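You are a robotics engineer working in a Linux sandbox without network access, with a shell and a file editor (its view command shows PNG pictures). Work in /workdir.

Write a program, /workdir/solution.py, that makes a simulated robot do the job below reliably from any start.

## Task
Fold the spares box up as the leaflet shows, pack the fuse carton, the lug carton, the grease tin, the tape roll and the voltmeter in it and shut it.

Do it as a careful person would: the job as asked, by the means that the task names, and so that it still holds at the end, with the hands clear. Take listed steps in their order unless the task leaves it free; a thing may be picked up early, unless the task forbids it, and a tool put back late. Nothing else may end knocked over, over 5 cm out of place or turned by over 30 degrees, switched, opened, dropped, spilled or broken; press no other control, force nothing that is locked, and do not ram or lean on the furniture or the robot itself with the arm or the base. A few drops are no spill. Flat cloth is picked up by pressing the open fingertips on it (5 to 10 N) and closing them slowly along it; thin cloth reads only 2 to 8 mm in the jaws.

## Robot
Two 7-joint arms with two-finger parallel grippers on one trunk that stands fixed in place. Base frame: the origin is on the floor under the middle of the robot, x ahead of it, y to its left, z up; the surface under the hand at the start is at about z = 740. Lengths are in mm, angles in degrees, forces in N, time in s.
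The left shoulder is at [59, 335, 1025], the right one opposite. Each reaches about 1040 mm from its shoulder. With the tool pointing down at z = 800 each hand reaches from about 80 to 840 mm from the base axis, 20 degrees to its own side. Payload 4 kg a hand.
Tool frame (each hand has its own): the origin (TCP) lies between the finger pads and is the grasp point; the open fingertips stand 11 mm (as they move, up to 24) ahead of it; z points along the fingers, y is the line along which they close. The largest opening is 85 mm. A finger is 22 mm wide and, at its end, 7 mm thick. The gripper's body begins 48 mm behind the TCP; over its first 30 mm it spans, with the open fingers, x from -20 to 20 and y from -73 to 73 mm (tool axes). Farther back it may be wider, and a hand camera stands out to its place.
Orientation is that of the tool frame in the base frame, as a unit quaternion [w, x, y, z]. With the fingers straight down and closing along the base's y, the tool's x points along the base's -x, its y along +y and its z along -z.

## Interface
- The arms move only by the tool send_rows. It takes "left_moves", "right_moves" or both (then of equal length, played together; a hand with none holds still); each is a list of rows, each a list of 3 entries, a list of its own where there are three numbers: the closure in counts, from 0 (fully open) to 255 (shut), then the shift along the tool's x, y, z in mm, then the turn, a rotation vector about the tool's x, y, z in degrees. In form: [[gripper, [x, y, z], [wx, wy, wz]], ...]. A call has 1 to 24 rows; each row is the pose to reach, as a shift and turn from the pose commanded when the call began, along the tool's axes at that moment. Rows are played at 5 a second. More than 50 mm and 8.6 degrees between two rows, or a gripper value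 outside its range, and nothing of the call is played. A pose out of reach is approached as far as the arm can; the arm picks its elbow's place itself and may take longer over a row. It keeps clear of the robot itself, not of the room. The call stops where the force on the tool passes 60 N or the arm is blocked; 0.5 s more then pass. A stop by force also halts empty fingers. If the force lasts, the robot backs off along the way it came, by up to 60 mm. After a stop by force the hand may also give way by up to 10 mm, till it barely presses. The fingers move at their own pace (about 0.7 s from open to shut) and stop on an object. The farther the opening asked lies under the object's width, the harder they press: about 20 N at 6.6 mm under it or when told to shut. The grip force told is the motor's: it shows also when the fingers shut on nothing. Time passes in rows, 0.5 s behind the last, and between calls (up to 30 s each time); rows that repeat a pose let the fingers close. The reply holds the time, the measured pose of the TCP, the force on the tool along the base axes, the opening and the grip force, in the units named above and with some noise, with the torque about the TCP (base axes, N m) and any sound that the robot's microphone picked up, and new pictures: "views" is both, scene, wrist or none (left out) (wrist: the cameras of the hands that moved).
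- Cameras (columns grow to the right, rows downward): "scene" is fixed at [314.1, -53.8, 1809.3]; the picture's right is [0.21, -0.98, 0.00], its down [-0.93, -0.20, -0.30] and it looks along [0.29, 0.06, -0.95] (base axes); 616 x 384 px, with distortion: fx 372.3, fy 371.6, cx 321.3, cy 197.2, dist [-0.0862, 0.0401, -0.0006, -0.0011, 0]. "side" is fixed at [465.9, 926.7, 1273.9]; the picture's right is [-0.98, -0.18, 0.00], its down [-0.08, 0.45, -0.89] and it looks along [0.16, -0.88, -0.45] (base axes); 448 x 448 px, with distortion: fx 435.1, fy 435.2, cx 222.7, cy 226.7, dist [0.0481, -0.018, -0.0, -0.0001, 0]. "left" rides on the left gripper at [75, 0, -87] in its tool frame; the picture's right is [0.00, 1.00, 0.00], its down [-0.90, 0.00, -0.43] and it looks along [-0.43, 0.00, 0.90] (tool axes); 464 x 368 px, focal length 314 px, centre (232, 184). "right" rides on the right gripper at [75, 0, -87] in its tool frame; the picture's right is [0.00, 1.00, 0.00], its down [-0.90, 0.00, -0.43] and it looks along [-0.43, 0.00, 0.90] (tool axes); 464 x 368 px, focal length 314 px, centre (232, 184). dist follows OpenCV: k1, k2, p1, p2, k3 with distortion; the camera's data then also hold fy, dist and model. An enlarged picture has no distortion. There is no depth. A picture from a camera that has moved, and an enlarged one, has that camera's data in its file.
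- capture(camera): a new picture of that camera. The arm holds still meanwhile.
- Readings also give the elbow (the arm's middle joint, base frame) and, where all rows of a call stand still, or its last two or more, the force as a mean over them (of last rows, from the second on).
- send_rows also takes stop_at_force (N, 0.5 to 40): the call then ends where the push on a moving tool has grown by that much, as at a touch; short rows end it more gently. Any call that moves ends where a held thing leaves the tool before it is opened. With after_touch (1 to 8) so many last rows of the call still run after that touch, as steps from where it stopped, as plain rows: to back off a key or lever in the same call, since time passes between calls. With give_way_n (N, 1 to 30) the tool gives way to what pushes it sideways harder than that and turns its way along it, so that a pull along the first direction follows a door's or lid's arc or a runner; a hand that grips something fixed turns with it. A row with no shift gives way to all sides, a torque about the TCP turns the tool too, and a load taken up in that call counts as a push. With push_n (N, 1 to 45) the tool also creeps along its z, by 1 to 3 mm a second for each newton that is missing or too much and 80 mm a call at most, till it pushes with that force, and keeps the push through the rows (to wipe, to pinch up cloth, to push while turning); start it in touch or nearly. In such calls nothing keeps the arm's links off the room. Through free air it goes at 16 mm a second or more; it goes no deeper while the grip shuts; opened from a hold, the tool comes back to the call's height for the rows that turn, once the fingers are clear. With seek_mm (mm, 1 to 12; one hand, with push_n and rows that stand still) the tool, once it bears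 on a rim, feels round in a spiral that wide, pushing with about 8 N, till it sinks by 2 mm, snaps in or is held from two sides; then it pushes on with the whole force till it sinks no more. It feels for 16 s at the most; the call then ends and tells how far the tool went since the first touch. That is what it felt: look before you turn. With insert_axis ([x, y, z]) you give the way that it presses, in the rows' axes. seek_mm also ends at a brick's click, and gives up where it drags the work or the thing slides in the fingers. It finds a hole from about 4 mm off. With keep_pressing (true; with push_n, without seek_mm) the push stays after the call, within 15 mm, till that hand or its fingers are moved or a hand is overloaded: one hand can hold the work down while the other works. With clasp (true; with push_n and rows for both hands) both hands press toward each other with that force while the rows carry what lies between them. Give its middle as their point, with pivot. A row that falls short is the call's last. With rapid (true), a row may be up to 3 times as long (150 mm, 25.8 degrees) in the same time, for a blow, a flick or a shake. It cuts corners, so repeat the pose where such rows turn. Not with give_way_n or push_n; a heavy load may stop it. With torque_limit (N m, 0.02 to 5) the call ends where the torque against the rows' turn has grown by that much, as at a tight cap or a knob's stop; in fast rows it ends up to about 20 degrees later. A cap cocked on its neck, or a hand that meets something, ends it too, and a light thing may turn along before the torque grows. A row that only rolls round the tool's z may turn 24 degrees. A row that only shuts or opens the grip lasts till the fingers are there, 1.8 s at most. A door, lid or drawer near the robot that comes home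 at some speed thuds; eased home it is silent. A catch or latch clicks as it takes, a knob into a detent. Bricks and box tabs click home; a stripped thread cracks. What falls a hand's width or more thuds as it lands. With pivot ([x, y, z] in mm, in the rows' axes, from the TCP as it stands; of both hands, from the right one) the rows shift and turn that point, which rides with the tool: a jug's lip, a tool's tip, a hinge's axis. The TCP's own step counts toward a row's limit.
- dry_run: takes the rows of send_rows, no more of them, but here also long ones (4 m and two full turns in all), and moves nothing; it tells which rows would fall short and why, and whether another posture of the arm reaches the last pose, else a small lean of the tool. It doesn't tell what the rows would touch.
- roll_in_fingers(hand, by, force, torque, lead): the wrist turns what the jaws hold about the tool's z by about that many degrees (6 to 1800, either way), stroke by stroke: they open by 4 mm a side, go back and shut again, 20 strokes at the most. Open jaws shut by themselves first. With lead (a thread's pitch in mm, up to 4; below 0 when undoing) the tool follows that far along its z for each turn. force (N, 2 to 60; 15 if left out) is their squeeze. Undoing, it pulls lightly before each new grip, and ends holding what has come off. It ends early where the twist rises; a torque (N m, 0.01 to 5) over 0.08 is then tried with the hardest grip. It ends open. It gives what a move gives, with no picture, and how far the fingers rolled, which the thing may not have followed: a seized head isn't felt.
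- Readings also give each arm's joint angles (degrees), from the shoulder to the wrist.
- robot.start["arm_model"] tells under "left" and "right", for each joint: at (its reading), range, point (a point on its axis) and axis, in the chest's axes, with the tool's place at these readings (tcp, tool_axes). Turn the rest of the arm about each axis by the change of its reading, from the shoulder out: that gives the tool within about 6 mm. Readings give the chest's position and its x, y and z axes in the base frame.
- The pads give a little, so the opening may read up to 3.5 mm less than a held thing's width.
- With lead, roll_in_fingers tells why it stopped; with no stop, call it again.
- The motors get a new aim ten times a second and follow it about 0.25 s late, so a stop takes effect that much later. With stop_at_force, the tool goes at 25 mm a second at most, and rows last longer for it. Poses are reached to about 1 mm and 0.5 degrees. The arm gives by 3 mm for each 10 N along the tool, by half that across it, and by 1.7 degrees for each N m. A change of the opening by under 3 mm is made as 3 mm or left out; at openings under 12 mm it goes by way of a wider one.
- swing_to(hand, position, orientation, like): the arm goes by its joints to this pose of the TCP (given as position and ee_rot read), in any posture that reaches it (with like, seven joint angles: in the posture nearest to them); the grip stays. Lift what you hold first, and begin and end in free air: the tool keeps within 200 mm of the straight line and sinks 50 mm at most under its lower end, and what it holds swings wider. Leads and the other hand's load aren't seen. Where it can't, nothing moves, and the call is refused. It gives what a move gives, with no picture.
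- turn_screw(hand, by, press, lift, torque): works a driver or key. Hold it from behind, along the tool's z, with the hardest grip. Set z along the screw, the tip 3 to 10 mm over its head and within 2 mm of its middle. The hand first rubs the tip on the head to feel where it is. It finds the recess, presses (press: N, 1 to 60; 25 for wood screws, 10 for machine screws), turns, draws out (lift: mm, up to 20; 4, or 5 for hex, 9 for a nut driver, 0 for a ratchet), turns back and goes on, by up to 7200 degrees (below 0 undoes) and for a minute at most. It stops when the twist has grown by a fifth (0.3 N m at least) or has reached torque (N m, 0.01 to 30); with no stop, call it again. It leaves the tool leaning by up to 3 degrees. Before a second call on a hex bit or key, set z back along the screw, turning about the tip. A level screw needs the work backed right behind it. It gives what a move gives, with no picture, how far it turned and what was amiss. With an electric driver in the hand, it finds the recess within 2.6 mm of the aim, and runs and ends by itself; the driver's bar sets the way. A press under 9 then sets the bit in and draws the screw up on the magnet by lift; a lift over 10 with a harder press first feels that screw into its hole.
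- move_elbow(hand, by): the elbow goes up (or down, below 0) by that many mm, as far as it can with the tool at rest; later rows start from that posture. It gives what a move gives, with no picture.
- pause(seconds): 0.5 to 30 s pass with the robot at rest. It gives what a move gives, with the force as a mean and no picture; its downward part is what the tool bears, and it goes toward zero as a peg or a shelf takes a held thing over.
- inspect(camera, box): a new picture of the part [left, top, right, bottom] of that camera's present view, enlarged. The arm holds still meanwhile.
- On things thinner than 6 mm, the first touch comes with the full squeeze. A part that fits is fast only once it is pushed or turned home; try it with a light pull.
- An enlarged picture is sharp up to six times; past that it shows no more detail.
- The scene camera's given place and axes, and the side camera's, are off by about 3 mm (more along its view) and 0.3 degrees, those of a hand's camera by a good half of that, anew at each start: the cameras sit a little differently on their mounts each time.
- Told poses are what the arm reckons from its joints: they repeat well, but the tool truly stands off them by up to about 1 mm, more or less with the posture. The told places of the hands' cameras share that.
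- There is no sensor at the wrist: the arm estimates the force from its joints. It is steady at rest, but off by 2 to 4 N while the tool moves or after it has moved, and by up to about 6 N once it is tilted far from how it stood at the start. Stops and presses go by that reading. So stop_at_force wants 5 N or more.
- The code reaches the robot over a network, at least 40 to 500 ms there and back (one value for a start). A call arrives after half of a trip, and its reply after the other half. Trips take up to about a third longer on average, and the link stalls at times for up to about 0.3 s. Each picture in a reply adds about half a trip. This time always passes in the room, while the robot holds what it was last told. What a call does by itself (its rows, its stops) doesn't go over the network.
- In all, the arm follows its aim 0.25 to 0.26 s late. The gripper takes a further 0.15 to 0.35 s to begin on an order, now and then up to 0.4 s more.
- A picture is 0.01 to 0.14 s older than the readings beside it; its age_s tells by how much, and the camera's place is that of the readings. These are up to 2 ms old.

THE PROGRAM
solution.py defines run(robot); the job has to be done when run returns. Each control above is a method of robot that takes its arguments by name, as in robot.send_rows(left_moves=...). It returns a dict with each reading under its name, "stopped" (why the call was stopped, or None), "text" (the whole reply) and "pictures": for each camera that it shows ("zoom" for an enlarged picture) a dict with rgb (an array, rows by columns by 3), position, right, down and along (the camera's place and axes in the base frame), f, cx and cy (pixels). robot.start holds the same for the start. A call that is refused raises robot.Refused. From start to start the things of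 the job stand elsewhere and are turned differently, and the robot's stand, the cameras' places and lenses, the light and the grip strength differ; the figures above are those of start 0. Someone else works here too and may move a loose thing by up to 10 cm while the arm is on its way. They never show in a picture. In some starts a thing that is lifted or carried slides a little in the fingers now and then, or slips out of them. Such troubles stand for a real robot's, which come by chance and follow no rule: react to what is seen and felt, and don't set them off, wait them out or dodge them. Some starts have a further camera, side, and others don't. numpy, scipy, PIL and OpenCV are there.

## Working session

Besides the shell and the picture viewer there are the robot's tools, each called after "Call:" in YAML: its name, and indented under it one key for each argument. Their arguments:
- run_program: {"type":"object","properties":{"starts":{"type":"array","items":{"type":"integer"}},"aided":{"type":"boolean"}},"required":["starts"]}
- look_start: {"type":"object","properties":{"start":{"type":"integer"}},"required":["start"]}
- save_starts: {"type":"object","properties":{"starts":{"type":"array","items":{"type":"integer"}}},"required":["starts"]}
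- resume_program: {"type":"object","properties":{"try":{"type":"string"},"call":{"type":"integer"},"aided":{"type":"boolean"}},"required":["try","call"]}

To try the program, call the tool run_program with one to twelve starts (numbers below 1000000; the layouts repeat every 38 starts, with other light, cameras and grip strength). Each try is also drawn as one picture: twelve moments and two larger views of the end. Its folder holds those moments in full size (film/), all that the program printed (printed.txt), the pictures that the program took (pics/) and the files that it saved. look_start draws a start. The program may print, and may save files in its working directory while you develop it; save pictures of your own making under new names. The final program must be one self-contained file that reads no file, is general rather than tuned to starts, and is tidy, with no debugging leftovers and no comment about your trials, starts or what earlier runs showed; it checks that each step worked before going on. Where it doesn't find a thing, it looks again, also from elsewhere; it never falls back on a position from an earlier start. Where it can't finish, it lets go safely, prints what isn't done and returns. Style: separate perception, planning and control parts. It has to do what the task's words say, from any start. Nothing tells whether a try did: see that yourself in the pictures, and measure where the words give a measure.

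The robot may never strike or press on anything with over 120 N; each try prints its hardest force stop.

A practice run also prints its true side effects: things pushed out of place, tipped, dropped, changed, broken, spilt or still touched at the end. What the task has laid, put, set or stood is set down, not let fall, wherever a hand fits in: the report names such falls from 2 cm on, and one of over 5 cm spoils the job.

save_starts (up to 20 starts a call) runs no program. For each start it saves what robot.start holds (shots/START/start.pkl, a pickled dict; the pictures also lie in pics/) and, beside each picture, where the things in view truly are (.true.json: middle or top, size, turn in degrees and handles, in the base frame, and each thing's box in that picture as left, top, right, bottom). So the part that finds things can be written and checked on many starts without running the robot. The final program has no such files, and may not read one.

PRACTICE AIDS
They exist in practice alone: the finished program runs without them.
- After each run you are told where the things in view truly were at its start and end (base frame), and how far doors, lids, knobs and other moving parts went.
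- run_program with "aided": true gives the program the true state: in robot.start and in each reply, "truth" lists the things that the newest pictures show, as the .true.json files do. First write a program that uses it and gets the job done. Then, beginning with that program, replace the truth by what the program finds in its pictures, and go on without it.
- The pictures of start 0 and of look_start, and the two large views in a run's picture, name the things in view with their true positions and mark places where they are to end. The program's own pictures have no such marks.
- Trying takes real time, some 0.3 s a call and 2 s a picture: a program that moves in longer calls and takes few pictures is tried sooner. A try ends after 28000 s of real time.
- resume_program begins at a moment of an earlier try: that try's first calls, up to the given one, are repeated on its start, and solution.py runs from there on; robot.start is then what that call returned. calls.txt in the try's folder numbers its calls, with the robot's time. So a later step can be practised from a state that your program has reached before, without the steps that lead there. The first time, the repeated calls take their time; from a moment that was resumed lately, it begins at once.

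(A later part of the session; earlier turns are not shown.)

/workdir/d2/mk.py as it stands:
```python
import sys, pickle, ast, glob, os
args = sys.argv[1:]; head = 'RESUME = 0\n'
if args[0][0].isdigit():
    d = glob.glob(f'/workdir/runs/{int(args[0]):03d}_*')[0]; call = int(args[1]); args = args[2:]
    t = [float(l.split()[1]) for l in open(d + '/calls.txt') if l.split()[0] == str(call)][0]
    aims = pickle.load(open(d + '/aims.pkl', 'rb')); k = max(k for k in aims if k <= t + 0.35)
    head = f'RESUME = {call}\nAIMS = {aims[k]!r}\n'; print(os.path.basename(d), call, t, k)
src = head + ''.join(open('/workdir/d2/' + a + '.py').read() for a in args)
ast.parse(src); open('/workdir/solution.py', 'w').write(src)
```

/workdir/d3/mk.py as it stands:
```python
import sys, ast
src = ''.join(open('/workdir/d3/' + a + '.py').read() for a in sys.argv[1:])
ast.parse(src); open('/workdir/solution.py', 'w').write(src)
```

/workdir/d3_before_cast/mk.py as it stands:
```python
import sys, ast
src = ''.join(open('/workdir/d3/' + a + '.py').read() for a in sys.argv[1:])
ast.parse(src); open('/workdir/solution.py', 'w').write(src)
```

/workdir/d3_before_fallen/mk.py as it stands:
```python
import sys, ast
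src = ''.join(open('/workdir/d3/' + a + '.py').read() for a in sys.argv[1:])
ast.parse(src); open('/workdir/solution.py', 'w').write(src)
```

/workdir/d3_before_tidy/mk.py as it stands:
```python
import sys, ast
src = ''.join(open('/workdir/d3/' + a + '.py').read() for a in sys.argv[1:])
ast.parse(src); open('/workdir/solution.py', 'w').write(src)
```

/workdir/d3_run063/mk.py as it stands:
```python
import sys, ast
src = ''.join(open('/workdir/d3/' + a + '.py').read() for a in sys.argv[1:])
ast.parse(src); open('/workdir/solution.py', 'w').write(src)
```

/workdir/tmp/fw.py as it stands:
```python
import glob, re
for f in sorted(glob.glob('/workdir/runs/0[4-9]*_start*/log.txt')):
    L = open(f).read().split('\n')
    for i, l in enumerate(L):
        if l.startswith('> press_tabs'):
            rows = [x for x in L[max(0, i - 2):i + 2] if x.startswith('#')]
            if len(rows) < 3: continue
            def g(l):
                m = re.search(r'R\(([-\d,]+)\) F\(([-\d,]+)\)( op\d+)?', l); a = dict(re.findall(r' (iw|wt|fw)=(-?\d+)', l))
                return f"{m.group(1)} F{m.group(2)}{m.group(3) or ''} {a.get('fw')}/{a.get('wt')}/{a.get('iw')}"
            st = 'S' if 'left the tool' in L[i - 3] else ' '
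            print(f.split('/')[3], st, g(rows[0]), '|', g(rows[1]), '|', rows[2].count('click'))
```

Call:
run_program:
  starts: [137,147,119,64,52,96,75,93]
  aided: true

```text
start 137: the program ran to its end; ended at 514 s after 297 calls; force stops 0; side effects: none; picture: runs/068_start137/film.png
truly, at the start (base frame, mm): spares box middle [633.0, -25.0, 741.0], turned 105.0 degrees; fuse carton middle [573.0, 242.0, 749.0], turned 114.0 degrees; spares box inside top [632.0, -26.0, 743.0], turned 105.0 degrees; lug carton middle [399.0, 223.0, 750.0], turned 36.0 degrees; grease tin middle [694.0, 214.0, 749.0], turned -19.0 degrees; tape roll middle [384.0, -280.0, 749.0], turned 174.0 degrees; voltmeter middle [515.0, -303.0, 750.0], turned -104.0 degrees; spares box left lid wing middle [479.0, -185.0, 741.0], turned to 0.0 degrees (shut 90.0, open 0.0); spares box left back ear middle [573.0, -170.0, 741.0], turned to 0.0 degrees (shut 90.0, open 0.0); spares box lid middle [452.0, -74.0, 741.0], turned to 0.0 degrees (shut 90.0, open 0.0); spares box back wall middle [540.0, -50.0, 741.0], turned to -0.0 degrees (shut 90.0, open 0.0); spares box left side middle [666.0, -145.0, 741.0], turned to 0.0 degrees (shut 90.0, open 0.0); spares box lid flap middle [367.0, -97.0, 741.0], turned to 0.0 degrees (shut 90.0, open 0.0); spares box right back ear middle [508.0, 69.0, 741.0], turned to 0.0 degrees (shut 90.0, open 0.0); spares box right side middle [601.0, 95.0, 741.0], turned to 0.0 degrees (shut 90.0, open 0.0); spares box right lid wing middle [419.0, 35.0, 741.0], turned to 0.0 degrees (shut 90.0, open 0.0)
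truly, at the end (base frame, mm): spares box middle [487.0, -104.0, 741.0], turned -89.0 degrees; fuse carton middle [458.0, -149.0, 752.0], turned 91.0 degrees; spares box inside top [489.0, -104.0, 743.0], turned -89.0 degrees; lug carton middle [454.0, -61.0, 753.0], turned 91.0 degrees; grease tin middle [517.0, -41.0, 752.0], turned -12.0 degrees; tape roll middle [518.0, -99.0, 752.0], turned -145.0 degrees; voltmeter middle [518.0, -163.0, 753.0], turned -179.0 degrees; spares box right back ear middle [560.0, -179.0, 764.0], turned to 89.4 degrees (shut 90.0, open 0.0); spares box left back ear middle [557.0, -27.0, 764.0], turned to 89.4 degrees (shut 90.0, open 0.0); spares box right lid wing middle [493.0, -202.0, 767.0], turned to 87.6 degrees (shut 90.0, open 0.0); spares box left lid wing middle [490.0, -7.0, 767.0], turned to 90.2 degrees (shut 90.0, open 0.0); spares box left side middle [485.0, -2.0, 764.0], turned to 89.8 degrees (shut 90.0, open 0.0); spares box right side middle [489.0, -206.0, 764.0], turned to 89.5 degrees (shut 90.0, open 0.0); spares box lid middle [494.0, -104.0, 784.0], turned to 94.0 degrees (shut 90.0, open 0.0); spares box back wall middle [562.0, -103.0, 764.0], turned to 88.2 degrees (shut 90.0, open 0.0); spares box left front ear middle [415.0, -32.0, 764.0], turned to 89.6 degrees (shut 90.0, open 0.0)
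truly, parts that move: spares box left lid wing turns from 90 (shut) to 0 (open) degrees: 0 at the start, 0 to 157.6 on the way, 90.2 at the end; spares box left back ear turns from 90 (shut) to 0 (open) degrees: 0 at the start, -27.9 to 152.5 on the way, 89.4 at the end; spares box lid turns from 90 (shut) to 0 (open) degrees: 0 at the start, -0.5 to 94 on the way, 94 at the end; spares box back wall turns from 90 (shut) to 0 (open) degrees: -0 at the start, -0.2 to 90.5 on the way, 88.2 at the end; spares box left side turns from 90 (shut) to 0 (open) degrees: 0 at the start, -0.2 to 146.8 on the way, 89.8 at the end; spares box lid flap turns from 90 (shut) to 0 (open) degrees: 0 at the start, 0 to 110.3 on the way, 85.9 at the end; spares box right back ear turns from 90 (shut) to 0 (open) degrees: 0 at the start, -34 to 149.4 on the way, 89.4 at the end; spares box right side turns from 90 (shut) to 0 (open) degrees: 0 at the start, -0.1 to 148.2 on the way, 89.5 at the end
The box is folded, packed and shut.

start 147: the program ran to its end; ended at 589 s after 267 calls; force stops 0; side effects: none; picture: runs/068_start147/film.png
truly, at the start (base frame, mm): spares box middle [518.0, -137.0, 741.0], turned 172.0 degrees; fuse carton middle [378.0, 139.0, 749.0], turned 11.0 degrees; spares box inside top [518.0, -138.0, 743.0], turned 172.0 degrees; lug carton middle [496.0, 261.0, 750.0], turned -10.0 degrees; grease tin middle [560.0, 105.0, 749.0], turned -57.0 degrees; tape roll middle [308.0, -359.0, 749.0], turned -166.0 degrees; voltmeter middle [301.0, -267.0, 750.0], turned -139.0 degrees; spares box back wall middle [504.0, -233.0, 741.0], turned to -0.0 degrees (shut 90.0, open 0.0); spares box lid middle [492.0, -323.0, 741.0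], turned to 0.0 degrees (shut 90.0, open 0.0); spares box right lid wing middle [378.0, -310.0, 741.0], turned to 0.0 degrees (shut 90.0, open 0.0); spares box right back ear middle [382.0, -215.0, 741.0], turned to 0.0 degrees (shut 90.0, open 0.0); spares box lid flap middle [479.0, -409.0, 741.0], turned to 0.0 degrees (shut 90.0, open 0.0); spares box left lid wing middle [604.0, -342.0, 741.0], turned to 0.0 degrees (shut 90.0, open 0.0); spares box left back ear middle [627.0, -249.0, 741.0], turned to 0.0 degrees (shut 90.0, open 0.0); spares box right side middle [395.0, -119.0, 741.0], turned to 0.0 degrees (shut 90.0, open 0.0); spares box right front ear middle [409.0, -21.0, 741.0], turned to -0.0 degrees (shut 90.0, open 0.0)
truly, at the end (base frame, mm): spares box middle [484.0, -153.0, 741.0], turned -88.0 degrees; fuse carton middle [454.0, -199.0, 752.0], turned 92.0 degrees; spares box inside top [486.0, -153.0, 743.0], turned -88.0 degrees; lug carton middle [450.0, -110.0, 753.0], turned -88.0 degrees; grease tin middle [511.0, -92.0, 752.0], turned -20.0 degrees; tape roll middle [514.0, -147.0, 752.0], turned -122.0 degrees; voltmeter middle [513.0, -212.0, 753.0], turned -178.0 degrees; spares box right back ear middle [558.0, -226.0, 764.0], turned to 89.5 degrees (shut 90.0, open 0.0); spares box left back ear middle [552.0, -74.0, 764.0], turned to 89.5 degrees (shut 90.0, open 0.0); spares box left lid wing middle [483.0, -56.0, 767.0], turned to 91.6 degrees (shut 90.0, open 0.0); spares box right lid wing middle [491.0, -250.0, 767.0], turned to 87.6 degrees (shut 90.0, open 0.0); spares box left side middle [480.0, -51.0, 764.0], turned to 89.7 degrees (shut 90.0, open 0.0); spares box right side middle [488.0, -254.0, 764.0], turned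 to 89.3 degrees (shut 90.0, open 0.0); spares box lid middle [489.0, -152.0, 784.0], turned to 92.3 degrees (shut 90.0, open 0.0); spares box back wall middle [558.0, -150.0, 764.0], turned to 89.7 degrees (shut 90.0, open 0.0); spares box left front ear middle [410.0, -82.0, 764.0], turned to 89.6 degrees (shut 90.0, open 0.0)
truly, parts that move: spares box back wall turns from 90 (shut) to 0 (open) degrees: -0 at the start, -0.2 to 90.5 on the way, 89.7 at the end; spares box lid turns from 90 (shut) to 0 (open) degrees: 0 at the start, -0.6 to 92.3 on the way, 92.3 at the end; spares box right lid wing turns from 90 (shut) to 0 (open) degrees: 0 at the start, 0 to 147 on the way, 87.6 at the end; spares box right back ear turns from 90 (shut) to 0 (open) degrees: 0 at the start, -28.4 to 151.2 on the way, 89.5 at the end; spares box lid flap turns from 90 (shut) to 0 (open) degrees: 0 at the start, -0.8 to 111.8 on the way, 87.8 at the end; spares box left lid wing turns from 90 (shut) to 0 (open) degrees: 0 at the start, 0 to 158.6 on the way, 91.6 at the end; spares box left back ear turns from 90 (shut) to 0 (open) degrees: 0 at the start, -27.9 to 151.7 on the way, 89.5 at the end; spares box right side turns from 90 (shut) to 0 (open) degrees: 0 at the start, -0.1 to 146.9 on the way, 89.3 at the end
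#121 291s send_ L(-101,34,9) F(-1,1,1) op3 j-35,21,83,-45 E428,181,1165 R(-63,-64,10) F(2,1,-2) op24 j-46,47,24,24 E370,-387,1304 lfe=90 lbe=88 ls=91 iw=82 fw=88 wt=80 rfe=90 B484,-150,744/-90/1 stopped in row 12 (right hand): the held thing left the tool; the commanded pose is now the measured one
The box is folded, packed and shut.

start 119: the program ran to its end; ended at 587 s after 299 calls; force stops 0; side effects: none; picture: runs/068_start119/film.png
truly, at the start (base frame, mm): spares box middle [586.0, -1.0, 741.0], turned -116.0 degrees; fuse carton middle [407.0, 136.0, 749.0], turned -114.0 degrees; spares box inside top [587.0, -2.0, 743.0], turned -116.0 degrees; lug carton middle [477.0, 348.0, 750.0], turned 48.0 degrees; grease tin middle [608.0, 231.0, 749.0], turned 19.0 degrees; tape roll middle [422.0, -166.0, 749.0], turned 12.0 degrees; voltmeter middle [716.0, -307.0, 750.0], turned 142.0 degrees; spares box right side middle [532.0, -113.0, 741.0], turned to 0.0 degrees (shut 90.0, open 0.0); spares box right back ear middle [619.0, -155.0, 741.0], turned to 0.0 degrees (shut 90.0, open 0.0); spares box left front ear middle [550.0, 154.0, 741.0], turned to -0.0 degrees (shut 90.0, open 0.0); spares box right front ear middle [442.0, -70.0, 741.0], turned to -0.0 degrees (shut 90.0, open 0.0); spares box right lid wing middle [708.0, -187.0, 741.0], turned to 0.0 degrees (shut 90.0, open 0.0); spares box left side middle [639.0, 111.0, 741.0], turned to 0.0 degrees (shut 90.0, open 0.0); spares box back wall middle [673.0, -43.0, 741.0], turned to -0.0 degrees (shut 90.0, open 0.0); spares box front wall middle [498.0, 41.0, 741.0], turned to -0.0 degrees (shut 90.0, open 0.0); leaflet middle [838.0, 381.0, 873.0], turned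 -93.0 degrees
truly, at the end (base frame, mm): spares box middle [491.0, -55.0, 741.0], turned -90.0 degrees; fuse carton middle [459.0, -98.0, 752.0], turned -91.0 degrees; spares box inside top [493.0, -55.0, 743.0], turned -90.0 degrees; lug carton middle [462.0, -10.0, 753.0], turned 89.0 degrees; grease tin middle [519.0, 6.0, 752.0], turned 14.0 degrees; tape roll middle [520.0, -49.0, 752.0], turned 44.0 degrees; voltmeter middle [516.0, -114.0, 753.0], turned 0.0 degrees; spares box right back ear middle [562.0, -131.0, 764.0], turned to 89.5 degrees (shut 90.0, open 0.0); spares box left back ear middle [563.0, 21.0, 764.0], turned to 89.4 degrees (shut 90.0, open 0.0); spares box left lid wing middle [496.0, 42.0, 767.0], turned to 91.5 degrees (shut 90.0, open 0.0); spares box right lid wing middle [495.0, -152.0, 767.0], turned to 88.3 degrees (shut 90.0, open 0.0); spares box left side middle [492.0, 47.0, 764.0], turned to 89.5 degrees (shut 90.0, open 0.0); spares box right side middle [491.0, -156.0, 764.0], turned to 89.5 degrees (shut 90.0, open 0.0); spares box lid middle [498.0, -55.0, 784.0], turned to 94.1 degrees (shut 90.0, open 0.0); spares box back wall middle [566.0, -55.0, 764.0], turned to 88.2 degrees (shut 90.0, open 0.0); spares box left front ear middle [421.0, 19.0, 764.0], turned to 89.6 degrees (shut 90.0, open 0.0)
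truly, parts that move: spares box right side turns from 90 (shut) to 0 (open) degrees: 0 at the start, -0.1 to 146.8 on the way, 89.5 at the end; spares box right back ear turns from 90 (shut) to 0 (open) degrees: 0 at the start, -28 to 153.2 on the way, 89.5 at the end; spares box left front ear turns from 90 (shut) to 0 (open) degrees: -0 at the start, -27.9 to 151.4 on the way, 89.6 at the end; spares box right front ear turns from 90 (shut) to 0 (open) degrees: -0 at the start, -28.1 to 150.8 on the way, 89.6 at the end; spares box right lid wing turns from 90 (shut) to 0 (open) degrees: 0 at the start, 0 to 153.7 on the way, 88.3 at the end; spares box left side turns from 90 (shut) to 0 (open) degrees: 0 at the start, -0.2 to 146.7 on the way, 89.5 at the end; spares box back wall turns from 90 (shut) to 0 (open) degrees: -0 at the start, -0.2 to 90.5 on the way, 88.2 at the end; spares box front wall turns from 90 (shut) to 0 (open) degrees: -0 at the start, -0 to 90.8 on the way, 89.4 at the end
#118 257s send_ L(-101,31,9) F(0,1,1) op3 j-31,19,77,-38 E432,247,1203 R(-62,-64,9) F(1,-0,-1) op24 j-46,48,29,14 E393,-313,1281 lfe=90 ls=90 lbe=89 iw=70 fw=89 wt=91 rfe=90 B499,-50,742/-91/0 stopped in row 11 (right hand): the held thing left the tool; the commanded pose is now the measured one
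#199 414s send_ L(-284,116,95) F(1,-1,-1) op36 j6,-5,58,-21 E340,268,1332 R(246,20,240) F(-1,0,-2) j-74,21,73,71 E236,-572,1321 llw=92 lbe=89 ls=90 rs=89 lfe=90 rbe=88 bw=16 B496,-55,741/-89/0 stopped in row 3 (left hand): the held thing left the tool; the commanded pose is now the measured one
#248 488s send_ L(-354,30,240) F(0,2,-0) j-33,-10,71,98 E226,451,1392 R(255,216,95) F(-0,0,0) op27 j15,-14,75,45 E413,-290,1250 rlw=88 rbe=88 lf=59 rs=89 bw=16 rfe=90 ls=90 llw=92 B496,-55,741/-89/0 stopped in row 7 (right hand): the held thing left the tool; the commanded pose is now the measured one heard: thud
The box is folded, packed and shut.

start 64: the program ran to its end; ended at 477 s after 262 calls; force stops 0; side effects: none; picture: runs/068_start64/film.png
truly, at the start (base frame, mm): spares box middle [540.0, 87.0, 741.0], turned -102.0 degrees; fuse carton middle [462.0, 419.0, 749.0], turned 171.0 degrees; spares box inside top [541.0, 87.0, 743.0], turned -102.0 degrees; lug carton middle [586.0, 330.0, 750.0], turned 120.0 degrees; grease tin middle [464.0, 315.0, 749.0], turned -59.0 degrees; tape roll middle [416.0, -107.0, 749.0], turned 122.0 degrees; voltmeter middle [558.0, -128.0, 750.0], turned -36.0 degrees; spares box right front ear middle [416.0, -13.0, 741.0], turned to -0.0 degrees (shut 90.0, open 0.0); spares box right side middle [513.0, -34.0, 741.0], turned to 0.0 degrees (shut 90.0, open 0.0); spares box front wall middle [445.0, 108.0, 741.0], turned to -0.0 degrees (shut 90.0, open 0.0); spares box wall top middle [420.0, 113.0, 741.0], turned to -0.0 degrees (shut 90.0, open 0.0); spares box right back ear middle [608.0, -54.0, 741.0], turned to 0.0 degrees (shut 90.0, open 0.0); spares box inner wall middle [395.0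, 118.0, 741.0], turned to 0.0 degrees (shut 90.0, open 0.0); spares box left front ear middle [469.0, 229.0, 741.0], turned to -0.0 degrees (shut 90.0, open 0.0); spares box back wall middle [634.0, 67.0, 741.0], turned to -0.0 degrees (shut 90.0, open 0.0); spares box left side middle [566.0, 209.0, 741.0], turned to 0.0 degrees (shut 90.0, open 0.0)
truly, at the end (base frame, mm): spares box middle [491.0, -58.0, 741.0], turned -88.0 degrees; fuse carton middle [459.0, -105.0, 752.0], turned -88.0 degrees; spares box inside top [492.0, -58.0, 743.0], turned -88.0 degrees; lug carton middle [458.0, -17.0, 753.0], turned 91.0 degrees; grease tin middle [517.0, 2.0, 752.0], turned -23.0 degrees; tape roll middle [520.0, -53.0, 752.0], turned 154.0 degrees; voltmeter middle [518.0, -117.0, 753.0], turned 2.0 degrees; spares box left back ear middle [560.0, 20.0, 764.0], turned to 89.5 degrees (shut 90.0, open 0.0); spares box right back ear middle [564.0, -133.0, 764.0], turned to 89.5 degrees (shut 90.0, open 0.0); spares box left lid wing middle [491.0, 38.0, 767.0], turned to 90.6 degrees (shut 90.0, open 0.0); spares box right lid wing middle [497.0, -156.0, 767.0], turned to 87.6 degrees (shut 90.0, open 0.0); spares box left side middle [488.0, 43.0, 764.0], turned to 89.8 degrees (shut 90.0, open 0.0); spares box right side middle [493.0, -160.0, 764.0], turned to 89.4 degrees (shut 90.0, open 0.0); spares box lid middle [496.0, -58.0, 784.0], turned to 92.8 degrees (shut 90.0, open 0.0); spares box back wall middle [565.0, -56.0, 764.0], turned to 89.4 degrees (shut 90.0, open 0.0); spares box left front ear middle [418.0, 13.0, 764.0], turned to 89.6 degrees (shut 90.0, open 0.0)
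truly, parts that move: spares box right front ear turns from 90 (shut) to 0 (open) degrees: -0 at the start, -27.9 to 152.3 on the way, 89.6 at the end; spares box right side turns from 90 (shut) to 0 (open) degrees: 0 at the start, -0.1 to 146.7 on the way, 89.4 at the end; spares box front wall turns from 90 (shut) to 0 (open) degrees: -0 at the start, -0 to 90.8 on the way, 89.3 at the end; spares box wall top turns from 90 (shut) to 0 (open) degrees: -0 at the start, -0 to 93.4 on the way, 88.4 at the end; spares box right back ear turns from 90 (shut) to 0 (open) degrees: 0 at the start, -27.9 to 151.6 on the way, 89.5 at the end; spares box inner wall turns from 90 (shut) to 0 (open) degrees: 0 at the start, 0 to 110.3 on the way, 90.7 at the end; spares box left front ear turns from 90 (shut) to 0 (open) degrees: -0 at the start, -29.4 to 150.8 on the way, 89.6 at the end; spares box back wall turns from 90 (shut) to 0 (open) degrees: -0 at the start, -0.2 to 90.5 on the way, 89.4 at the end
The box is folded, packed and shut.

start 52: the program ran to its end; ended at 466 s after 221 calls; force stops 0; side effects: none; picture: runs/068_start52/film.png
truly, at the start (base frame, mm): spares box middle [578.0, -54.0, 741.0], turned -122.0 degrees; fuse carton middle [526.0, 195.0, 749.0], turned 166.0 degrees; spares box inside top [579.0, -54.0, 743.0], turned -122.0 degrees; lug carton middle [487.0, 292.0, 750.0], turned 45.0 degrees; grease tin middle [708.0, 192.0, 749.0], turned -16.0 degrees; tape roll middle [584.0, -288.0, 749.0], turned -77.0 degrees; voltmeter middle [658.0, -382.0, 750.0], turned -11.0 degrees; spares box left front ear middle [558.0, 104.0, 741.0], turned to -0.0 degrees (shut 90.0, open 0.0); spares box inner wall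 middle [452.0, 24.0, 741.0], turned to 0.0 degrees (shut 90.0, open 0.0); spares box wall top middle [473.0, 11.0, 741.0], turned to -0.0 degrees (shut 90.0, open 0.0); spares box front wall middle [496.0, -3.0, 741.0], turned to -0.0 degrees (shut 90.0, open 0.0); spares box left side middle [643.0, 52.0, 741.0], turned to 0.0 degrees (shut 90.0, open 0.0); spares box right side middle [513.0, -159.0, 741.0], turned to 0.0 degrees (shut 90.0, open 0.0); spares box left back ear middle [725.0, 1.0, 741.0], turned to 0.0 degrees (shut 90.0, open 0.0); spares box right back ear middle [595.0, -209.0, 741.0], turned to 0.0 degrees (shut 90.0, open 0.0); spares box right front ear middle [428.0, -107.0, 741.0], turned to -0.0 degrees (shut 90.0, open 0.0)
truly, at the end (base frame, mm): spares box middle [492.0, -67.0, 741.0], turned -88.0 degrees; fuse carton middle [459.0, -113.0, 752.0], turned -88.0 degrees; spares box inside top [493.0, -67.0, 743.0], turned -88.0 degrees; lug carton middle [458.0, -25.0, 753.0], turned 92.0 degrees; grease tin middle [517.0, -6.0, 752.0], turned 22.0 degrees; tape roll middle [517.0, -60.0, 752.0], turned -28.0 degrees; voltmeter middle [518.0, -127.0, 753.0], turned 2.0 degrees; spares box right back ear middle [565.0, -141.0, 764.0], turned to 89.5 degrees (shut 90.0, open 0.0); spares box left back ear middle [560.0, 11.0, 764.0], turned to 89.5 degrees (shut 90.0, open 0.0); spares box left lid wing middle [492.0, 29.0, 767.0], turned to 91.6 degrees (shut 90.0, open 0.0); spares box right lid wing middle [498.0, -165.0, 767.0], turned to 87.6 degrees (shut 90.0, open 0.0); spares box left side middle [489.0, 34.0, 764.0], turned to 89.6 degrees (shut 90.0, open 0.0); spares box right side middle [495.0, -169.0, 764.0], turned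 to 89.4 degrees (shut 90.0, open 0.0); spares box lid middle [497.0, -67.0, 784.0], turned to 93.4 degrees (shut 90.0, open 0.0); spares box back wall middle [566.0, -65.0, 764.0], turned to 88.9 degrees (shut 90.0, open 0.0); spares box left front ear middle [419.0, 4.0, 764.0], turned to 89.6 degrees (shut 90.0, open 0.0)
truly, parts that move: spares box left front ear turns from 90 (shut) to 0 (open) degrees: -0 at the start, -28 to 152.2 on the way, 89.6 at the end; spares box inner wall turns from 90 (shut) to 0 (open) degrees: 0 at the start, 0 to 108.5 on the way, 90.2 at the end; spares box wall top turns from 90 (shut) to 0 (open) degrees: -0 at the start, -0 to 96.7 on the way, 88.9 at the end; spares box front wall turns from 90 (shut) to 0 (open) degrees: -0 at the start, -0 to 90.8 on the way, 89.3 at the end; spares box left side turns from 90 (shut) to 0 (open) degrees: 0 at the start, -0.2 to 146.8 on the way, 89.6 at the end; spares box right side turns from 90 (shut) to 0 (open) degrees: 0 at the start, -0.2 to 146.7 on the way, 89.4 at the end; spares box left back ear turns from 90 (shut) to 0 (open) degrees: 0 at the start, -28 to 152.9 on the way, 89.5 at the end; spares box right back ear turns from 90 (shut) to 0 (open) degrees: 0 at the start, -27.9 to 151.8 on the way, 89.5 at the end
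#75 195s send_ L(-101,34,6) F(-0,-1,-0) op3 j-31,19,77,-39 E431,241,1201 R(-64,-62,11) F(1,1,0) op26 j-47,49,28,15 E392,-324,1284 lfe=90 ls=90 lbe=88 iw=60 fw=89 wt=97 rfe=90 B495,-61,742/-90/0 stopped in row 11 (right hand): the held thing left the tool; the commanded pose is now the measured one
The box is folded, packed and shut.

start 96: the program ran to its end; ended at 450 s after 242 calls; force stops 0; side effects: none; picture: runs/068_start96/film.png
truly, at the start (base frame, mm): spares box middle [478.0, 8.0, 741.0], turned -114.0 degrees; fuse carton middle [326.0, 331.0, 749.0], turned -58.0 degrees; spares box inside top [479.0, 7.0, 743.0], turned -114.0 degrees; lug carton middle [277.0, 196.0, 750.0], turned 102.0 degrees; grease tin middle [426.0, 238.0, 749.0], turned -77.0 degrees; tape roll middle [492.0, -215.0, 749.0], turned -85.0 degrees; voltmeter middle [583.0, -339.0, 750.0], turned -6.0 degrees; spares box right back ear middle [515.0, -145.0, 741.0], turned to 0.0 degrees (shut 90.0, open 0.0); spares box right lid wing middle [606.0, -174.0, 741.0], turned to 0.0 degrees (shut 90.0, open 0.0); spares box right side middle [427.0, -106.0, 741.0], turned to 0.0 degrees (shut 90.0, open 0.0); spares box back wall middle [566.0, -32.0, 741.0], turned to -0.0 degrees (shut 90.0, open 0.0); spares box lid middle [650.0, -69.0, 741.0], turned to 0.0 degrees (shut 90.0, open 0.0); spares box right front ear middle [337.0, -65.0, 741.0], turned to -0.0 degrees (shut 90.0, open 0.0); spares box lid flap middle [729.0, -105.0, 741.0], turned to 0.0 degrees (shut 90.0, open 0.0); spares box left front ear middle [438.0, 161.0, 741.0], turned to -0.0 degrees (shut 90.0, open 0.0); spares box front wall middle [389.0, 47.0, 741.0], turned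 to -0.0 degrees (shut 90.0, open 0.0)
truly, at the end (base frame, mm): spares box middle [492.0, -57.0, 741.0], turned -89.0 degrees; fuse carton middle [460.0, -103.0, 752.0], turned -88.0 degrees; spares box inside top [494.0, -57.0, 743.0], turned -89.0 degrees; lug carton middle [460.0, -15.0, 753.0], turned 91.0 degrees; grease tin middle [519.0, 4.0, 752.0], turned -42.0 degrees; tape roll middle [520.0, -51.0, 752.0], turned -36.0 degrees; voltmeter middle [518.0, -116.0, 753.0], turned 2.0 degrees; spares box right back ear middle [565.0, -131.0, 764.0], turned to 89.5 degrees (shut 90.0, open 0.0); spares box left back ear middle [561.0, 22.0, 764.0], turned to 89.5 degrees (shut 90.0, open 0.0); spares box right lid wing middle [498.0, -154.0, 767.0], turned to 87.6 degrees (shut 90.0, open 0.0); spares box left lid wing middle [493.0, 40.0, 767.0], turned to 90.0 degrees (shut 90.0, open 0.0); spares box right side middle [495.0, -158.0, 764.0], turned to 89.4 degrees (shut 90.0, open 0.0); spares box left side middle [490.0, 45.0, 764.0], turned to 89.5 degrees (shut 90.0, open 0.0); spares box lid middle [498.0, -56.0, 784.0], turned to 93.3 degrees (shut 90.0, open 0.0); spares box back wall middle [567.0, -55.0, 764.0], turned to 89.0 degrees (shut 90.0, open 0.0); spares box right front ear middle [423.0, -132.0, 764.0], turned to 89.6 degrees (shut 90.0, open 0.0)
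truly, parts that move: spares box right back ear turns from 90 (shut) to 0 (open) degrees: 0 at the start, -30 to 151 on the way, 89.5 at the end; spares box right lid wing turns from 90 (shut) to 0 (open) degrees: 0 at the start, 0 to 149.1 on the way, 87.6 at the end; spares box right side turns from 90 (shut) to 0 (open) degrees: 0 at the start, -0.1 to 147.3 on the way, 89.4 at the end; spares box back wall turns from 90 (shut) to 0 (open) degrees: -0 at the start, -0.1 to 90.5 on the way, 89 at the end; spares box lid turns from 90 (shut) to 0 (open) degrees: 0 at the start, -0.5 to 93.3 on the way, 93.3 at the end; spares box right front ear turns from 90 (shut) to 0 (open) degrees: -0 at the start, -30 to 150.4 on the way, 89.6 at the end; spares box lid flap turns from 90 (shut) to 0 (open) degrees: 0 at the start, 0 to 112.9 on the way, 86.7 at the end; spares box left front ear turns from 90 (shut) to 0 (open) degrees: -0 at the start, -30.9 to 150.7 on the way, 89.6 at the end
#96 202s send_ L(-102,30,10) F(1,1,1) op3 j-31,19,77,-39 E432,248,1204 R(-63,-61,7) F(-1,4,-2) op31 j-47,48,30,16 E397,-318,1276 lfe=90 ls=90 lbe=87 iw=59 fw=88 wt=94 rfe=90 B501,-53,742/-90/0 stopped in row 8 (right hand): the held thing left the tool; the commanded pose is now the measured one
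#97 204s send_ L(-102,31,10) F(1,1,1) op3 j-31,19,77,-39 E432,246,1204 R(-64,-63,10) F(0,5,-2) op25 j-47,48,30,16 E394,-317,1280 lfe=90 ls=90 lbe=87 iw=63 fw=89 wt=96 rfe=90 B500,-53,742/-90/0 stopped in row 4 (right hand): the held thing left the tool; the commanded pose is now the measured one
The box is folded, packed and shut.

start 75: the program ran to its end; ended at 480 s after 263 calls; force stops 0; side effects: none; picture: runs/068_start75/film.png
truly, at the start (base frame, mm): spares box middle [526.0, 6.0, 741.0], turned -97.0 degrees; fuse carton middle [423.0, 236.0, 749.0], turned 136.0 degrees; spares box inside top [528.0, 6.0, 743.0], turned -97.0 degrees; lug carton middle [685.0, 242.0, 750.0], turned 65.0 degrees; grease tin middle [516.0, 264.0, 749.0], turned -108.0 degrees; tape roll middle [499.0, -290.0, 749.0], turned -110.0 degrees; voltmeter middle [388.0, -213.0, 750.0], turned 110.0 degrees; spares box right side middle [510.0, -117.0, 741.0], turned to 0.0 degrees (shut 90.0, open 0.0); spares box right back ear middle [605.0, -129.0, 741.0], turned to 0.0 degrees (shut 90.0, open 0.0); spares box right front ear middle [411.0, -104.0, 741.0], turned to -0.0 degrees (shut 90.0, open 0.0); spares box left side middle [542.0, 129.0, 741.0], turned to 0.0 degrees (shut 90.0, open 0.0); spares box left front ear middle [444.0, 142.0, 741.0], turned to -0.0 degrees (shut 90.0, open 0.0); spares box left back ear middle [637.0, 116.0, 741.0], turned to 0.0 degrees (shut 90.0, open 0.0); spares box right lid wing middle [701.0, -132.0, 741.0], turned to 0.0 degrees (shut 90.0, open 0.0); leaflet middle [890.0, 379.0, 873.0], turned -87.0 degrees; spares box front wall middle [430.0, 19.0, 741.0], turned to -0.0 degrees (shut 90.0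, open 0.0)
truly, at the end (base frame, mm): spares box middle [489.0, -41.0, 741.0], turned -90.0 degrees; fuse carton middle [456.0, -86.0, 752.0], turned -89.0 degrees; spares box inside top [491.0, -41.0, 743.0], turned -90.0 degrees; lug carton middle [456.0, 2.0, 753.0], turned 90.0 degrees; grease tin middle [516.0, 20.0, 752.0], turned -72.0 degrees; tape roll middle [518.0, -37.0, 752.0], turned -61.0 degrees; voltmeter middle [514.0, -102.0, 753.0], turned 0.0 degrees; spares box right back ear middle [560.0, -117.0, 764.0], turned to 89.4 degrees (shut 90.0, open 0.0); spares box left back ear middle [559.0, 36.0, 764.0], turned to 89.4 degrees (shut 90.0, open 0.0); spares box right lid wing middle [494.0, -137.0, 766.0], turned to 91.5 degrees (shut 90.0, open 0.0); spares box left lid wing middle [492.0, 56.0, 766.0], turned to 91.1 degrees (shut 90.0, open 0.0); spares box right side middle [490.0, -143.0, 764.0], turned to 89.5 degrees (shut 90.0, open 0.0); spares box left side middle [488.0, 61.0, 764.0], turned to 89.7 degrees (shut 90.0, open 0.0); spares box lid middle [495.0, -41.0, 783.0], turned to 94.2 degrees (shut 90.0, open 0.0); spares box back wall middle [564.0, -40.0, 764.0], turned to 88.4 degrees (shut 90.0, open 0.0); spares box right front ear middle [418.0, -115.0, 764.0], turned to 89.6 degrees (shut 90.0, open 0.0)
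truly, parts that move: spares box right side turns from 90 (shut) to 0 (open) degrees: 0 at the start, -0.1 to 147.3 on the way, 89.5 at the end; spares box right back ear turns from 90 (shut) to 0 (open) degrees: 0 at the start, -30.2 to 151.6 on the way, 89.4 at the end; spares box right front ear turns from 90 (shut) to 0 (open) degrees: -0 at the start, -30.3 to 151.3 on the way, 89.6 at the end; spares box left side turns from 90 (shut) to 0 (open) degrees: 0 at the start, -0.1 to 147.9 on the way, 89.7 at the end; spares box left front ear turns from 90 (shut) to 0 (open) degrees: -0 at the start, -32.6 to 152.8 on the way, 89.6 at the end; spares box left back ear turns from 90 (shut) to 0 (open) degrees: 0 at the start, -32.6 to 154.2 on the way, 89.4 at the end; spares box right lid wing turns from 90 (shut) to 0 (open) degrees: 0 at the start, 0 to 159.7 on the way, 91.5 at the end; spares box front wall turns from 90 (shut) to 0 (open) degrees: -0 at the start, -0 to 90.8 on the way, 89.4 at the end
#118 238s send_ L(-102,32,10) F(-1,-1,3) op3 j-33,21,77,-39 E434,260,1205 R(-62,-61,7) F(2,-0,3) op30 j-49,52,31,11 E402,-312,1270 lfe=90 ls=90 lbe=88 iw=75 fw=88 wt=80 rfe=89 B497,-40,742/-91/0 stopped in row 7 (right hand): the held thing left the tool; the commanded pose is now the measured one
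The box is folded, packed and shut.

start 93: the program ran to its end; ended at 496 s after 244 calls; force stops 0; side effects: none; picture: runs/068_start93/film.png
truly, at the start (base frame, mm): spares box middle [409.0, -111.0, 741.0], turned -94.0 degrees; fuse carton middle [456.0, 222.0, 749.0], turned 94.0 degrees; spares box inside top [411.0, -112.0, 743.0], turned -94.0 degrees; lug carton middle [476.0, 109.0, 750.0], turned 108.0 degrees; grease tin middle [390.0, 98.0, 749.0], turned -34.0 degrees; tape roll middle [543.0, -425.0, 749.0], turned 18.0 degrees; voltmeter middle [529.0, -333.0, 750.0], turned 91.0 degrees; spares box left back ear middle [513.0, 6.0, 741.0], turned to 0.0 degrees (shut 90.0, open 0.0); spares box left lid wing middle [607.0, -10.0, 741.0], turned to 0.0 degrees (shut 90.0, open 0.0); spares box left side middle [417.0, 12.0, 741.0], turned to 0.0 degrees (shut 90.0, open 0.0); spares box right back ear middle [497.0, -241.0, 741.0], turned to 0.0 degrees (shut 90.0, open 0.0); spares box right lid wing middle [593.0, -237.0, 741.0], turned to 0.0 degrees (shut 90.0, open 0.0); spares box right side middle [402.0, -235.0, 741.0], turned to 0.0 degrees (shut 90.0, open 0.0); spares box back wall middle [506.0, -118.0, 741.0], turned to -0.0 degrees (shut 90.0, open 0.0); spares box left front ear middle [318.0, 19.0, 741.0], turned to -0.0 degrees (shut 90.0, open 0.0); spares box lid middle [597.0, -123.0, 741.0], turned to -0.0 degrees (shut 90.0, open 0.0)
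truly, at the end (base frame, mm): spares box middle [493.0, -82.0, 741.0], turned -89.0 degrees; fuse carton middle [462.0, -128.0, 752.0], turned 92.0 degrees; spares box inside top [495.0, -82.0, 743.0], turned -89.0 degrees; lug carton middle [458.0, -40.0, 753.0], turned 91.0 degrees; grease tin middle [519.0, -22.0, 752.0], turned 4.0 degrees; tape roll middle [521.0, -77.0, 752.0], turned 63.0 degrees; voltmeter middle [518.0, -142.0, 753.0], turned 2.0 degrees; spares box right back ear middle [566.0, -157.0, 764.0], turned to 89.5 degrees (shut 90.0, open 0.0); spares box left back ear middle [562.0, -4.0, 764.0], turned to 89.5 degrees (shut 90.0, open 0.0); spares box right lid wing middle [499.0, -180.0, 767.0], turned to 87.6 degrees (shut 90.0, open 0.0); spares box left lid wing middle [494.0, 15.0, 767.0], turned to 91.5 degrees (shut 90.0, open 0.0); spares box right side middle [496.0, -184.0, 764.0], turned to 89.4 degrees (shut 90.0, open 0.0); spares box left side middle [491.0, 20.0, 764.0], turned to 89.5 degrees (shut 90.0, open 0.0); spares box lid middle [499.0, -82.0, 784.0], turned to 93.1 degrees (shut 90.0, open 0.0); spares box back wall middle [568.0, -80.0, 764.0], turned to 88.8 degrees (shut 90.0, open 0.0); spares box right front ear middle [424.0, -157.0, 764.0], turned to 89.6 degrees (shut 90.0, open 0.0)
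truly, parts that move: spares box left back ear turns from 90 (shut) to 0 (open) degrees: 0 at the start, -27.9 to 153.4 on the way, 89.5 at the end; spares box left lid wing turns from 90 (shut) to 0 (open) degrees: 0 at the start, 0 to 158.9 on the way, 91.5 at the end; spares box left side turns from 90 (shut) to 0 (open) degrees: 0 at the start, -0.1 to 146.6 on the way, 89.5 at the end; spares box right back ear turns from 90 (shut) to 0 (open) degrees: 0 at the start, -36 to 152.7 on the way, 89.5 at the end; spares box right lid wing turns from 90 (shut) to 0 (open) degrees: 0 at the start, 0 to 149.8 on the way, 87.6 at the end; spares box right side turns from 90 (shut) to 0 (open) degrees: 0 at the start, -0.1 to 148.7 on the way, 89.4 at the end; spares box back wall turns from 90 (shut) to 0 (open) degrees: -0 at the start, -0.2 to 90.5 on the way, 88.8 at the end; spares box left front ear turns from 90 (shut) to 0 (open) degrees: -0 at the start, -27.9 to 152 on the way, 89.6 at the end
#98 230s send_ L(-101,30,10) F(-1,-3,1) op3 j-29,17,79,-40 E429,222,1196 R(-63,-65,10) F(3,-1,1) op25 j-46,47,28,19 E388,-338,1289 lfe=90 ls=90 lbe=88 iw=68 fw=88 wt=91 rfe=90 B500,-81,742/-90/0 stopped in row 12 (right hand): the held thing left the tool; the commanded pose is now the measured one
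The box is folded, packed and shut.
```

```bash
cd /workdir; python tmp/fw.py | tail -12; grep -c "> roll_front_wall\|> squeeze_front_wall" runs/068_*/log.txt; grep -h "click" runs/068_*/log.txt | grep heard | sed 's/ j[-0-9,]* E[-0-9,]*//g' | cut -c1-200; sed -n '/^#24[3-9]/,/^#27[0-9]/p' runs/068_start119/log.txt | sed 's/ j[-0-9,]* E[-0-9,]*//g; s/ [a-z]*=[-0-9]*//g' | cut -c1-200 | head -60
```

```text
065_start147   -62,-71,11 F1,2,-1 op9 90/72/109 | -62,-72,11 F-0,-0,-2 op46 90/73/106 | 2
065_start60   -63,-71,11 F-0,5,0 op9 90/70/110 | -63,-71,12 F-0,1,-0 op46 90/74/105 | 2
065_start83   -64,-70,11 F1,3,2 op9 90/71/109 | -64,-72,11 F1,0,-0 op45 90/74/105 | 2
065_start89 S -63,-71,12 F0,3,2 op9 90/71/109 | -63,-71,12 F-0,-0,-2 op45 90/74/104 | 2
068_start119 S -63,-72,11 F3,3,0 op9 90/70/110 | -62,-73,7 F0,0,-2 op46 90/77/102 | 2
068_start137   -63,-71,11 F-0,2,-0 op9 90/70/110 | -63,-71,7 F-2,1,1 op46 90/74/104 | 2
068_start147 S -63,-70,10 F0,2,-1 op9 90/71/109 | -63,-71,6 F1,-2,-1 op45 90/74/105 | 2
068_start52   -63,-72,12 F2,2,5 op9 90/72/108 | -63,-72,6 F2,0,-1 op45 89/80/99 | 0
068_start64   -63,-70,11 F1,1,0 op10 90/70/110 | -63,-72,7 F1,0,3 op45 90/75/104 | 2
068_start75 S -64,-70,11 F1,3,3 op9 90/70/110 | -64,-71,6 F1,-1,1 op46 90/76/103 | 2
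068_start93 S -63,-71,11 F2,5,2 op9 90/71/109 | -64,-73,7 F4,2,0 op46 90/78/100 | 2
068_start96 S -64,-71,12 F-0,7,2 op9 90/70/110 | -65,-73,6 F-1,4,-1 op45 89/80/99 | 0
runs/068_start119/log.txt:2
runs/068_start137/log.txt:2
runs/068_start147/log.txt:2
runs/068_start52/log.txt:2
runs/068_start64/log.txt:2
runs/068_start75/log.txt:2
runs/068_start93/log.txt:2
runs/068_start96/log.txt:2
#121 269s send_ L(-101,31,9) F(-1,-1,21) op3 R(-11,-72,63) F(-1,0,-3) ls=90 wt=87 lbe=89 iw=92 fw=89 lfe=90 rfe=90 rs=89 B499,-50,741/-91/0  heard: click, click
#154 287s send_ L(-102,34,10) F(-2,-1,23) op3 R(-11,-71,63) F(-1,1,-1) wt=89 lbe=88 ls=90 iw=90 fw=89 lfe=90 rfe=90 rs=89 B496,-100,741/-91/0  heard: click, click
#124 304s send_ L(-100,34,9) F(-2,-1,19) op3 R(-11,-70,63) F(1,-1,-1) wt=90 lbe=88 ls=90 iw=89 fw=89 lfe=90 rfe=90 rs=89 B484,-150,741/-90/0  heard: click, click
#78 206s send_ L(-102,32,6) F(-1,-2,15) op3 R(-63,-72,6) F(2,0,-1) op45 lfe=90 ls=90 lbe=88 iw=99 fw=89 wt=80 rfe=90 B495,-61,741/-91/0  heard: click, click
#121 251s send_ L(-101,33,7) F(-0,-3,14) op3 R(-11,-71,64) F(0,-1,-0) ls=90 wt=90 lbe=86 iw=89 fw=89 lfe=90 rfe=90 rs=89 B495,-52,741/-90/0  heard: click, click
#121 251s send_ L(-101,33,9) F(-2,-3,25) op3 R(-13,-72,63) F(0,-0,1) wt=87 ls=90 lbe=88 iw=92 fw=89 lfe=90 rfe=90 rs=89 B498,-41,741/-90/0  heard: click, click
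#101 242s send_ L(-102,31,10) F(-3,-4,23) op3 R(-12,-72,63) F(5,-1,-0) ls=90 wt=88 lbe=88 iw=91 fw=89 lfe=90 rfe=90 rs=89 B499,-82,741/-90/0  heard: click, click
#99 212s send_ L(-102,31,10) F(-1,-2,23) op3 R(-65,-73,6) F(-1,4,-1) op45 lfe=90 ls=90 lbe=87 fw=89 iw=99 wt=80 rfe=90 B500,-53,741/-90/0  heard: click, click
#244 480s send_ L(-354,30,240) F(0,2,-0) R(255,216,29) F(-1,1,1) op50 B496,-55,741/-89/0 
#245 482s send_ L(-354,30,240) F(0,2,-0) R(255,215,4) F(-0,2,1) op50 B496,-55,741/-89/0 
#246 484s send_ L(-354,30,240) F(0,2,-0) R(255,215,4) F(-0,2,2) op36 B496,-55,741/-89/0 
#247 485s send_ L(-354,30,240) F(0,2,-0) R(255,215,96) F(-0,1,-2) op36 B496,-55,741/-89/0 
#248 488s send_ L(-354,30,240) F(0,2,-0) R(255,216,95) F(-0,0,0) op27 B496,-55,741/-89/0 stopped in row 7 (right hand): the held thing left the tool; the commanded pose is now the measured one heard: 
#249 490s send_ L(-355,30,240) F(0,1,0) R(60,23,75) F(-1,1,0) op27 B496,-55,741/-89/0 
look46 #250 490s/928 look_at_spare right voltmeter 3.0 None q26 op 26.8  [0.1]
#251 494s send_ L(-99,59,190) F(0,1,0) R(101,58,190) F(-1,1,-3) B496,-55,741/-89/0 
  drift 0.5 0.6
look47 #253 494s/937 look_at_box B(495,-55,271)e(-1,0,-0) True q62 [0.2]
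#254 498s send_ L(-304,30,340) F(1,0,-2) R(196,20,340) F(0,-0,-2) B496,-55,741/-89/0 
#255 500s swing L(-305,29,340) F(3,-1,-2) R(196,20,340) F(0,-0,-3) B496,-55,741/-89/0 
#256 503s swing L(-305,29,340) F(2,-1,-0) R(195,21,340) F(-1,-2,-2) B496,-55,741/-89/0 
look48 #259 503s/955 survey B(495,-55,271)e(-1,0,-0) f(463,-98,89)e(-1,1,-1) l(467,-11,90)e(1,0,0) g(520,3,0)e(-2,-3,-0) t(524,-48,135)e(-0,1,-0) v(718,-311,68)e(2,-4,-0) S[724. 176.  85.]  [0.6]
> plan_grasp voltmeter Spot(x=724.0,.0,.0) Spot(x=495.0,.7,.5) Spot(x=520.5,.5,.5)
  (1, 337.5, 630.5)
#260 507s send_ L(-354,30,240) F(1,3,1) R(195,21,340) F(-1,-2,-2) B496,-55,741/-89/0 
#261 510s send_ L(-355,30,240) F(0,2,-2) R(260,217,92) F(-1,-1,-0) op50 B496,-55,741/-89/0 
look49 #262 510s/963 look_at_spare right voltmeter 0 (715,-308,68)e(-1,-1,0) q79 op 50.4  [0.1]
#263 512s send_ L(-355,30,240) F(-1,2,-1) R(256,214,51) F(0,1,0) op50 B496,-55,741/-89/0 
#264 513s send_ L(-355,30,240) F(-1,2,-1) R(256,215,31) F(-0,1,0) op50 B496,-55,741/-89/0 
look50 #265 513s/968 look_at_spare right voltmeter 0 (716,-307,68)e(-0,0,0) q77 op 50.4  [0.1]
#266 515s send_ L(-355,30,240) F(-1,2,-1) R(256,216,29) F(-0,0,-0) op50 B496,-55,741/-89/0 
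#267 517s send_ L(-355,30,240) F(-1,2,-1) R(255,215,3) F(1,-0,-1) op50 B496,-55,741/-89/0 
#268 519s send_ L(-355,30,240) F(-1,2,-1) R(256,215,4) F(1,-0,-1) op36 B496,-55,741/-89/0 
#269 520s send_ L(-355,30,240) F(-1,2,-2) R(255,215,95) F(0,1,-3) op36 B496,-55,741/-89/0 
#270 524s send_ L(-355,30,240) F(-1,2,-2) R(59,23,74) F(2,-1,-0) op36 B496,-55,741/-89/0 
```

```bash
cd /workdir; grep -o "wt=[0-9]*" runs/068_start52/log.txt | uniq -c | tail -8 | tr '\n' ' '; python d3/mk.py geom model see poses plan ctrl fold job; rm -rf d3_run069; cp -r d3 d3_run069; cp solution.py tmp/solution_run069.py; wc solution.py; python -m pyflakes solution.py 2>&1 | head; grep -n "open(\|pickle\|truth\|print(" solution.py
```

```text
      1 wt=92       1 wt=97       2 wt=72       1 wt=80       3 wt=90       1 wt=82       9 wt=90      59 wt=89  1611 10050 76879 solution.py
python3.13: No module named pyflakes
706:def footprint(name):
745:    points = np.array([rim_points(footprint(name), spares[name]) for name in names])
805:    gaps = [distance(footprint(key), other, points).min() for key, other in spares.items() if key != name]
1607:            print(f'Stopped: {reason}. Not done:', ', '.join(name for name, _ in steps[number:]))
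1611:    print('The box is folded, packed and shut.')
```

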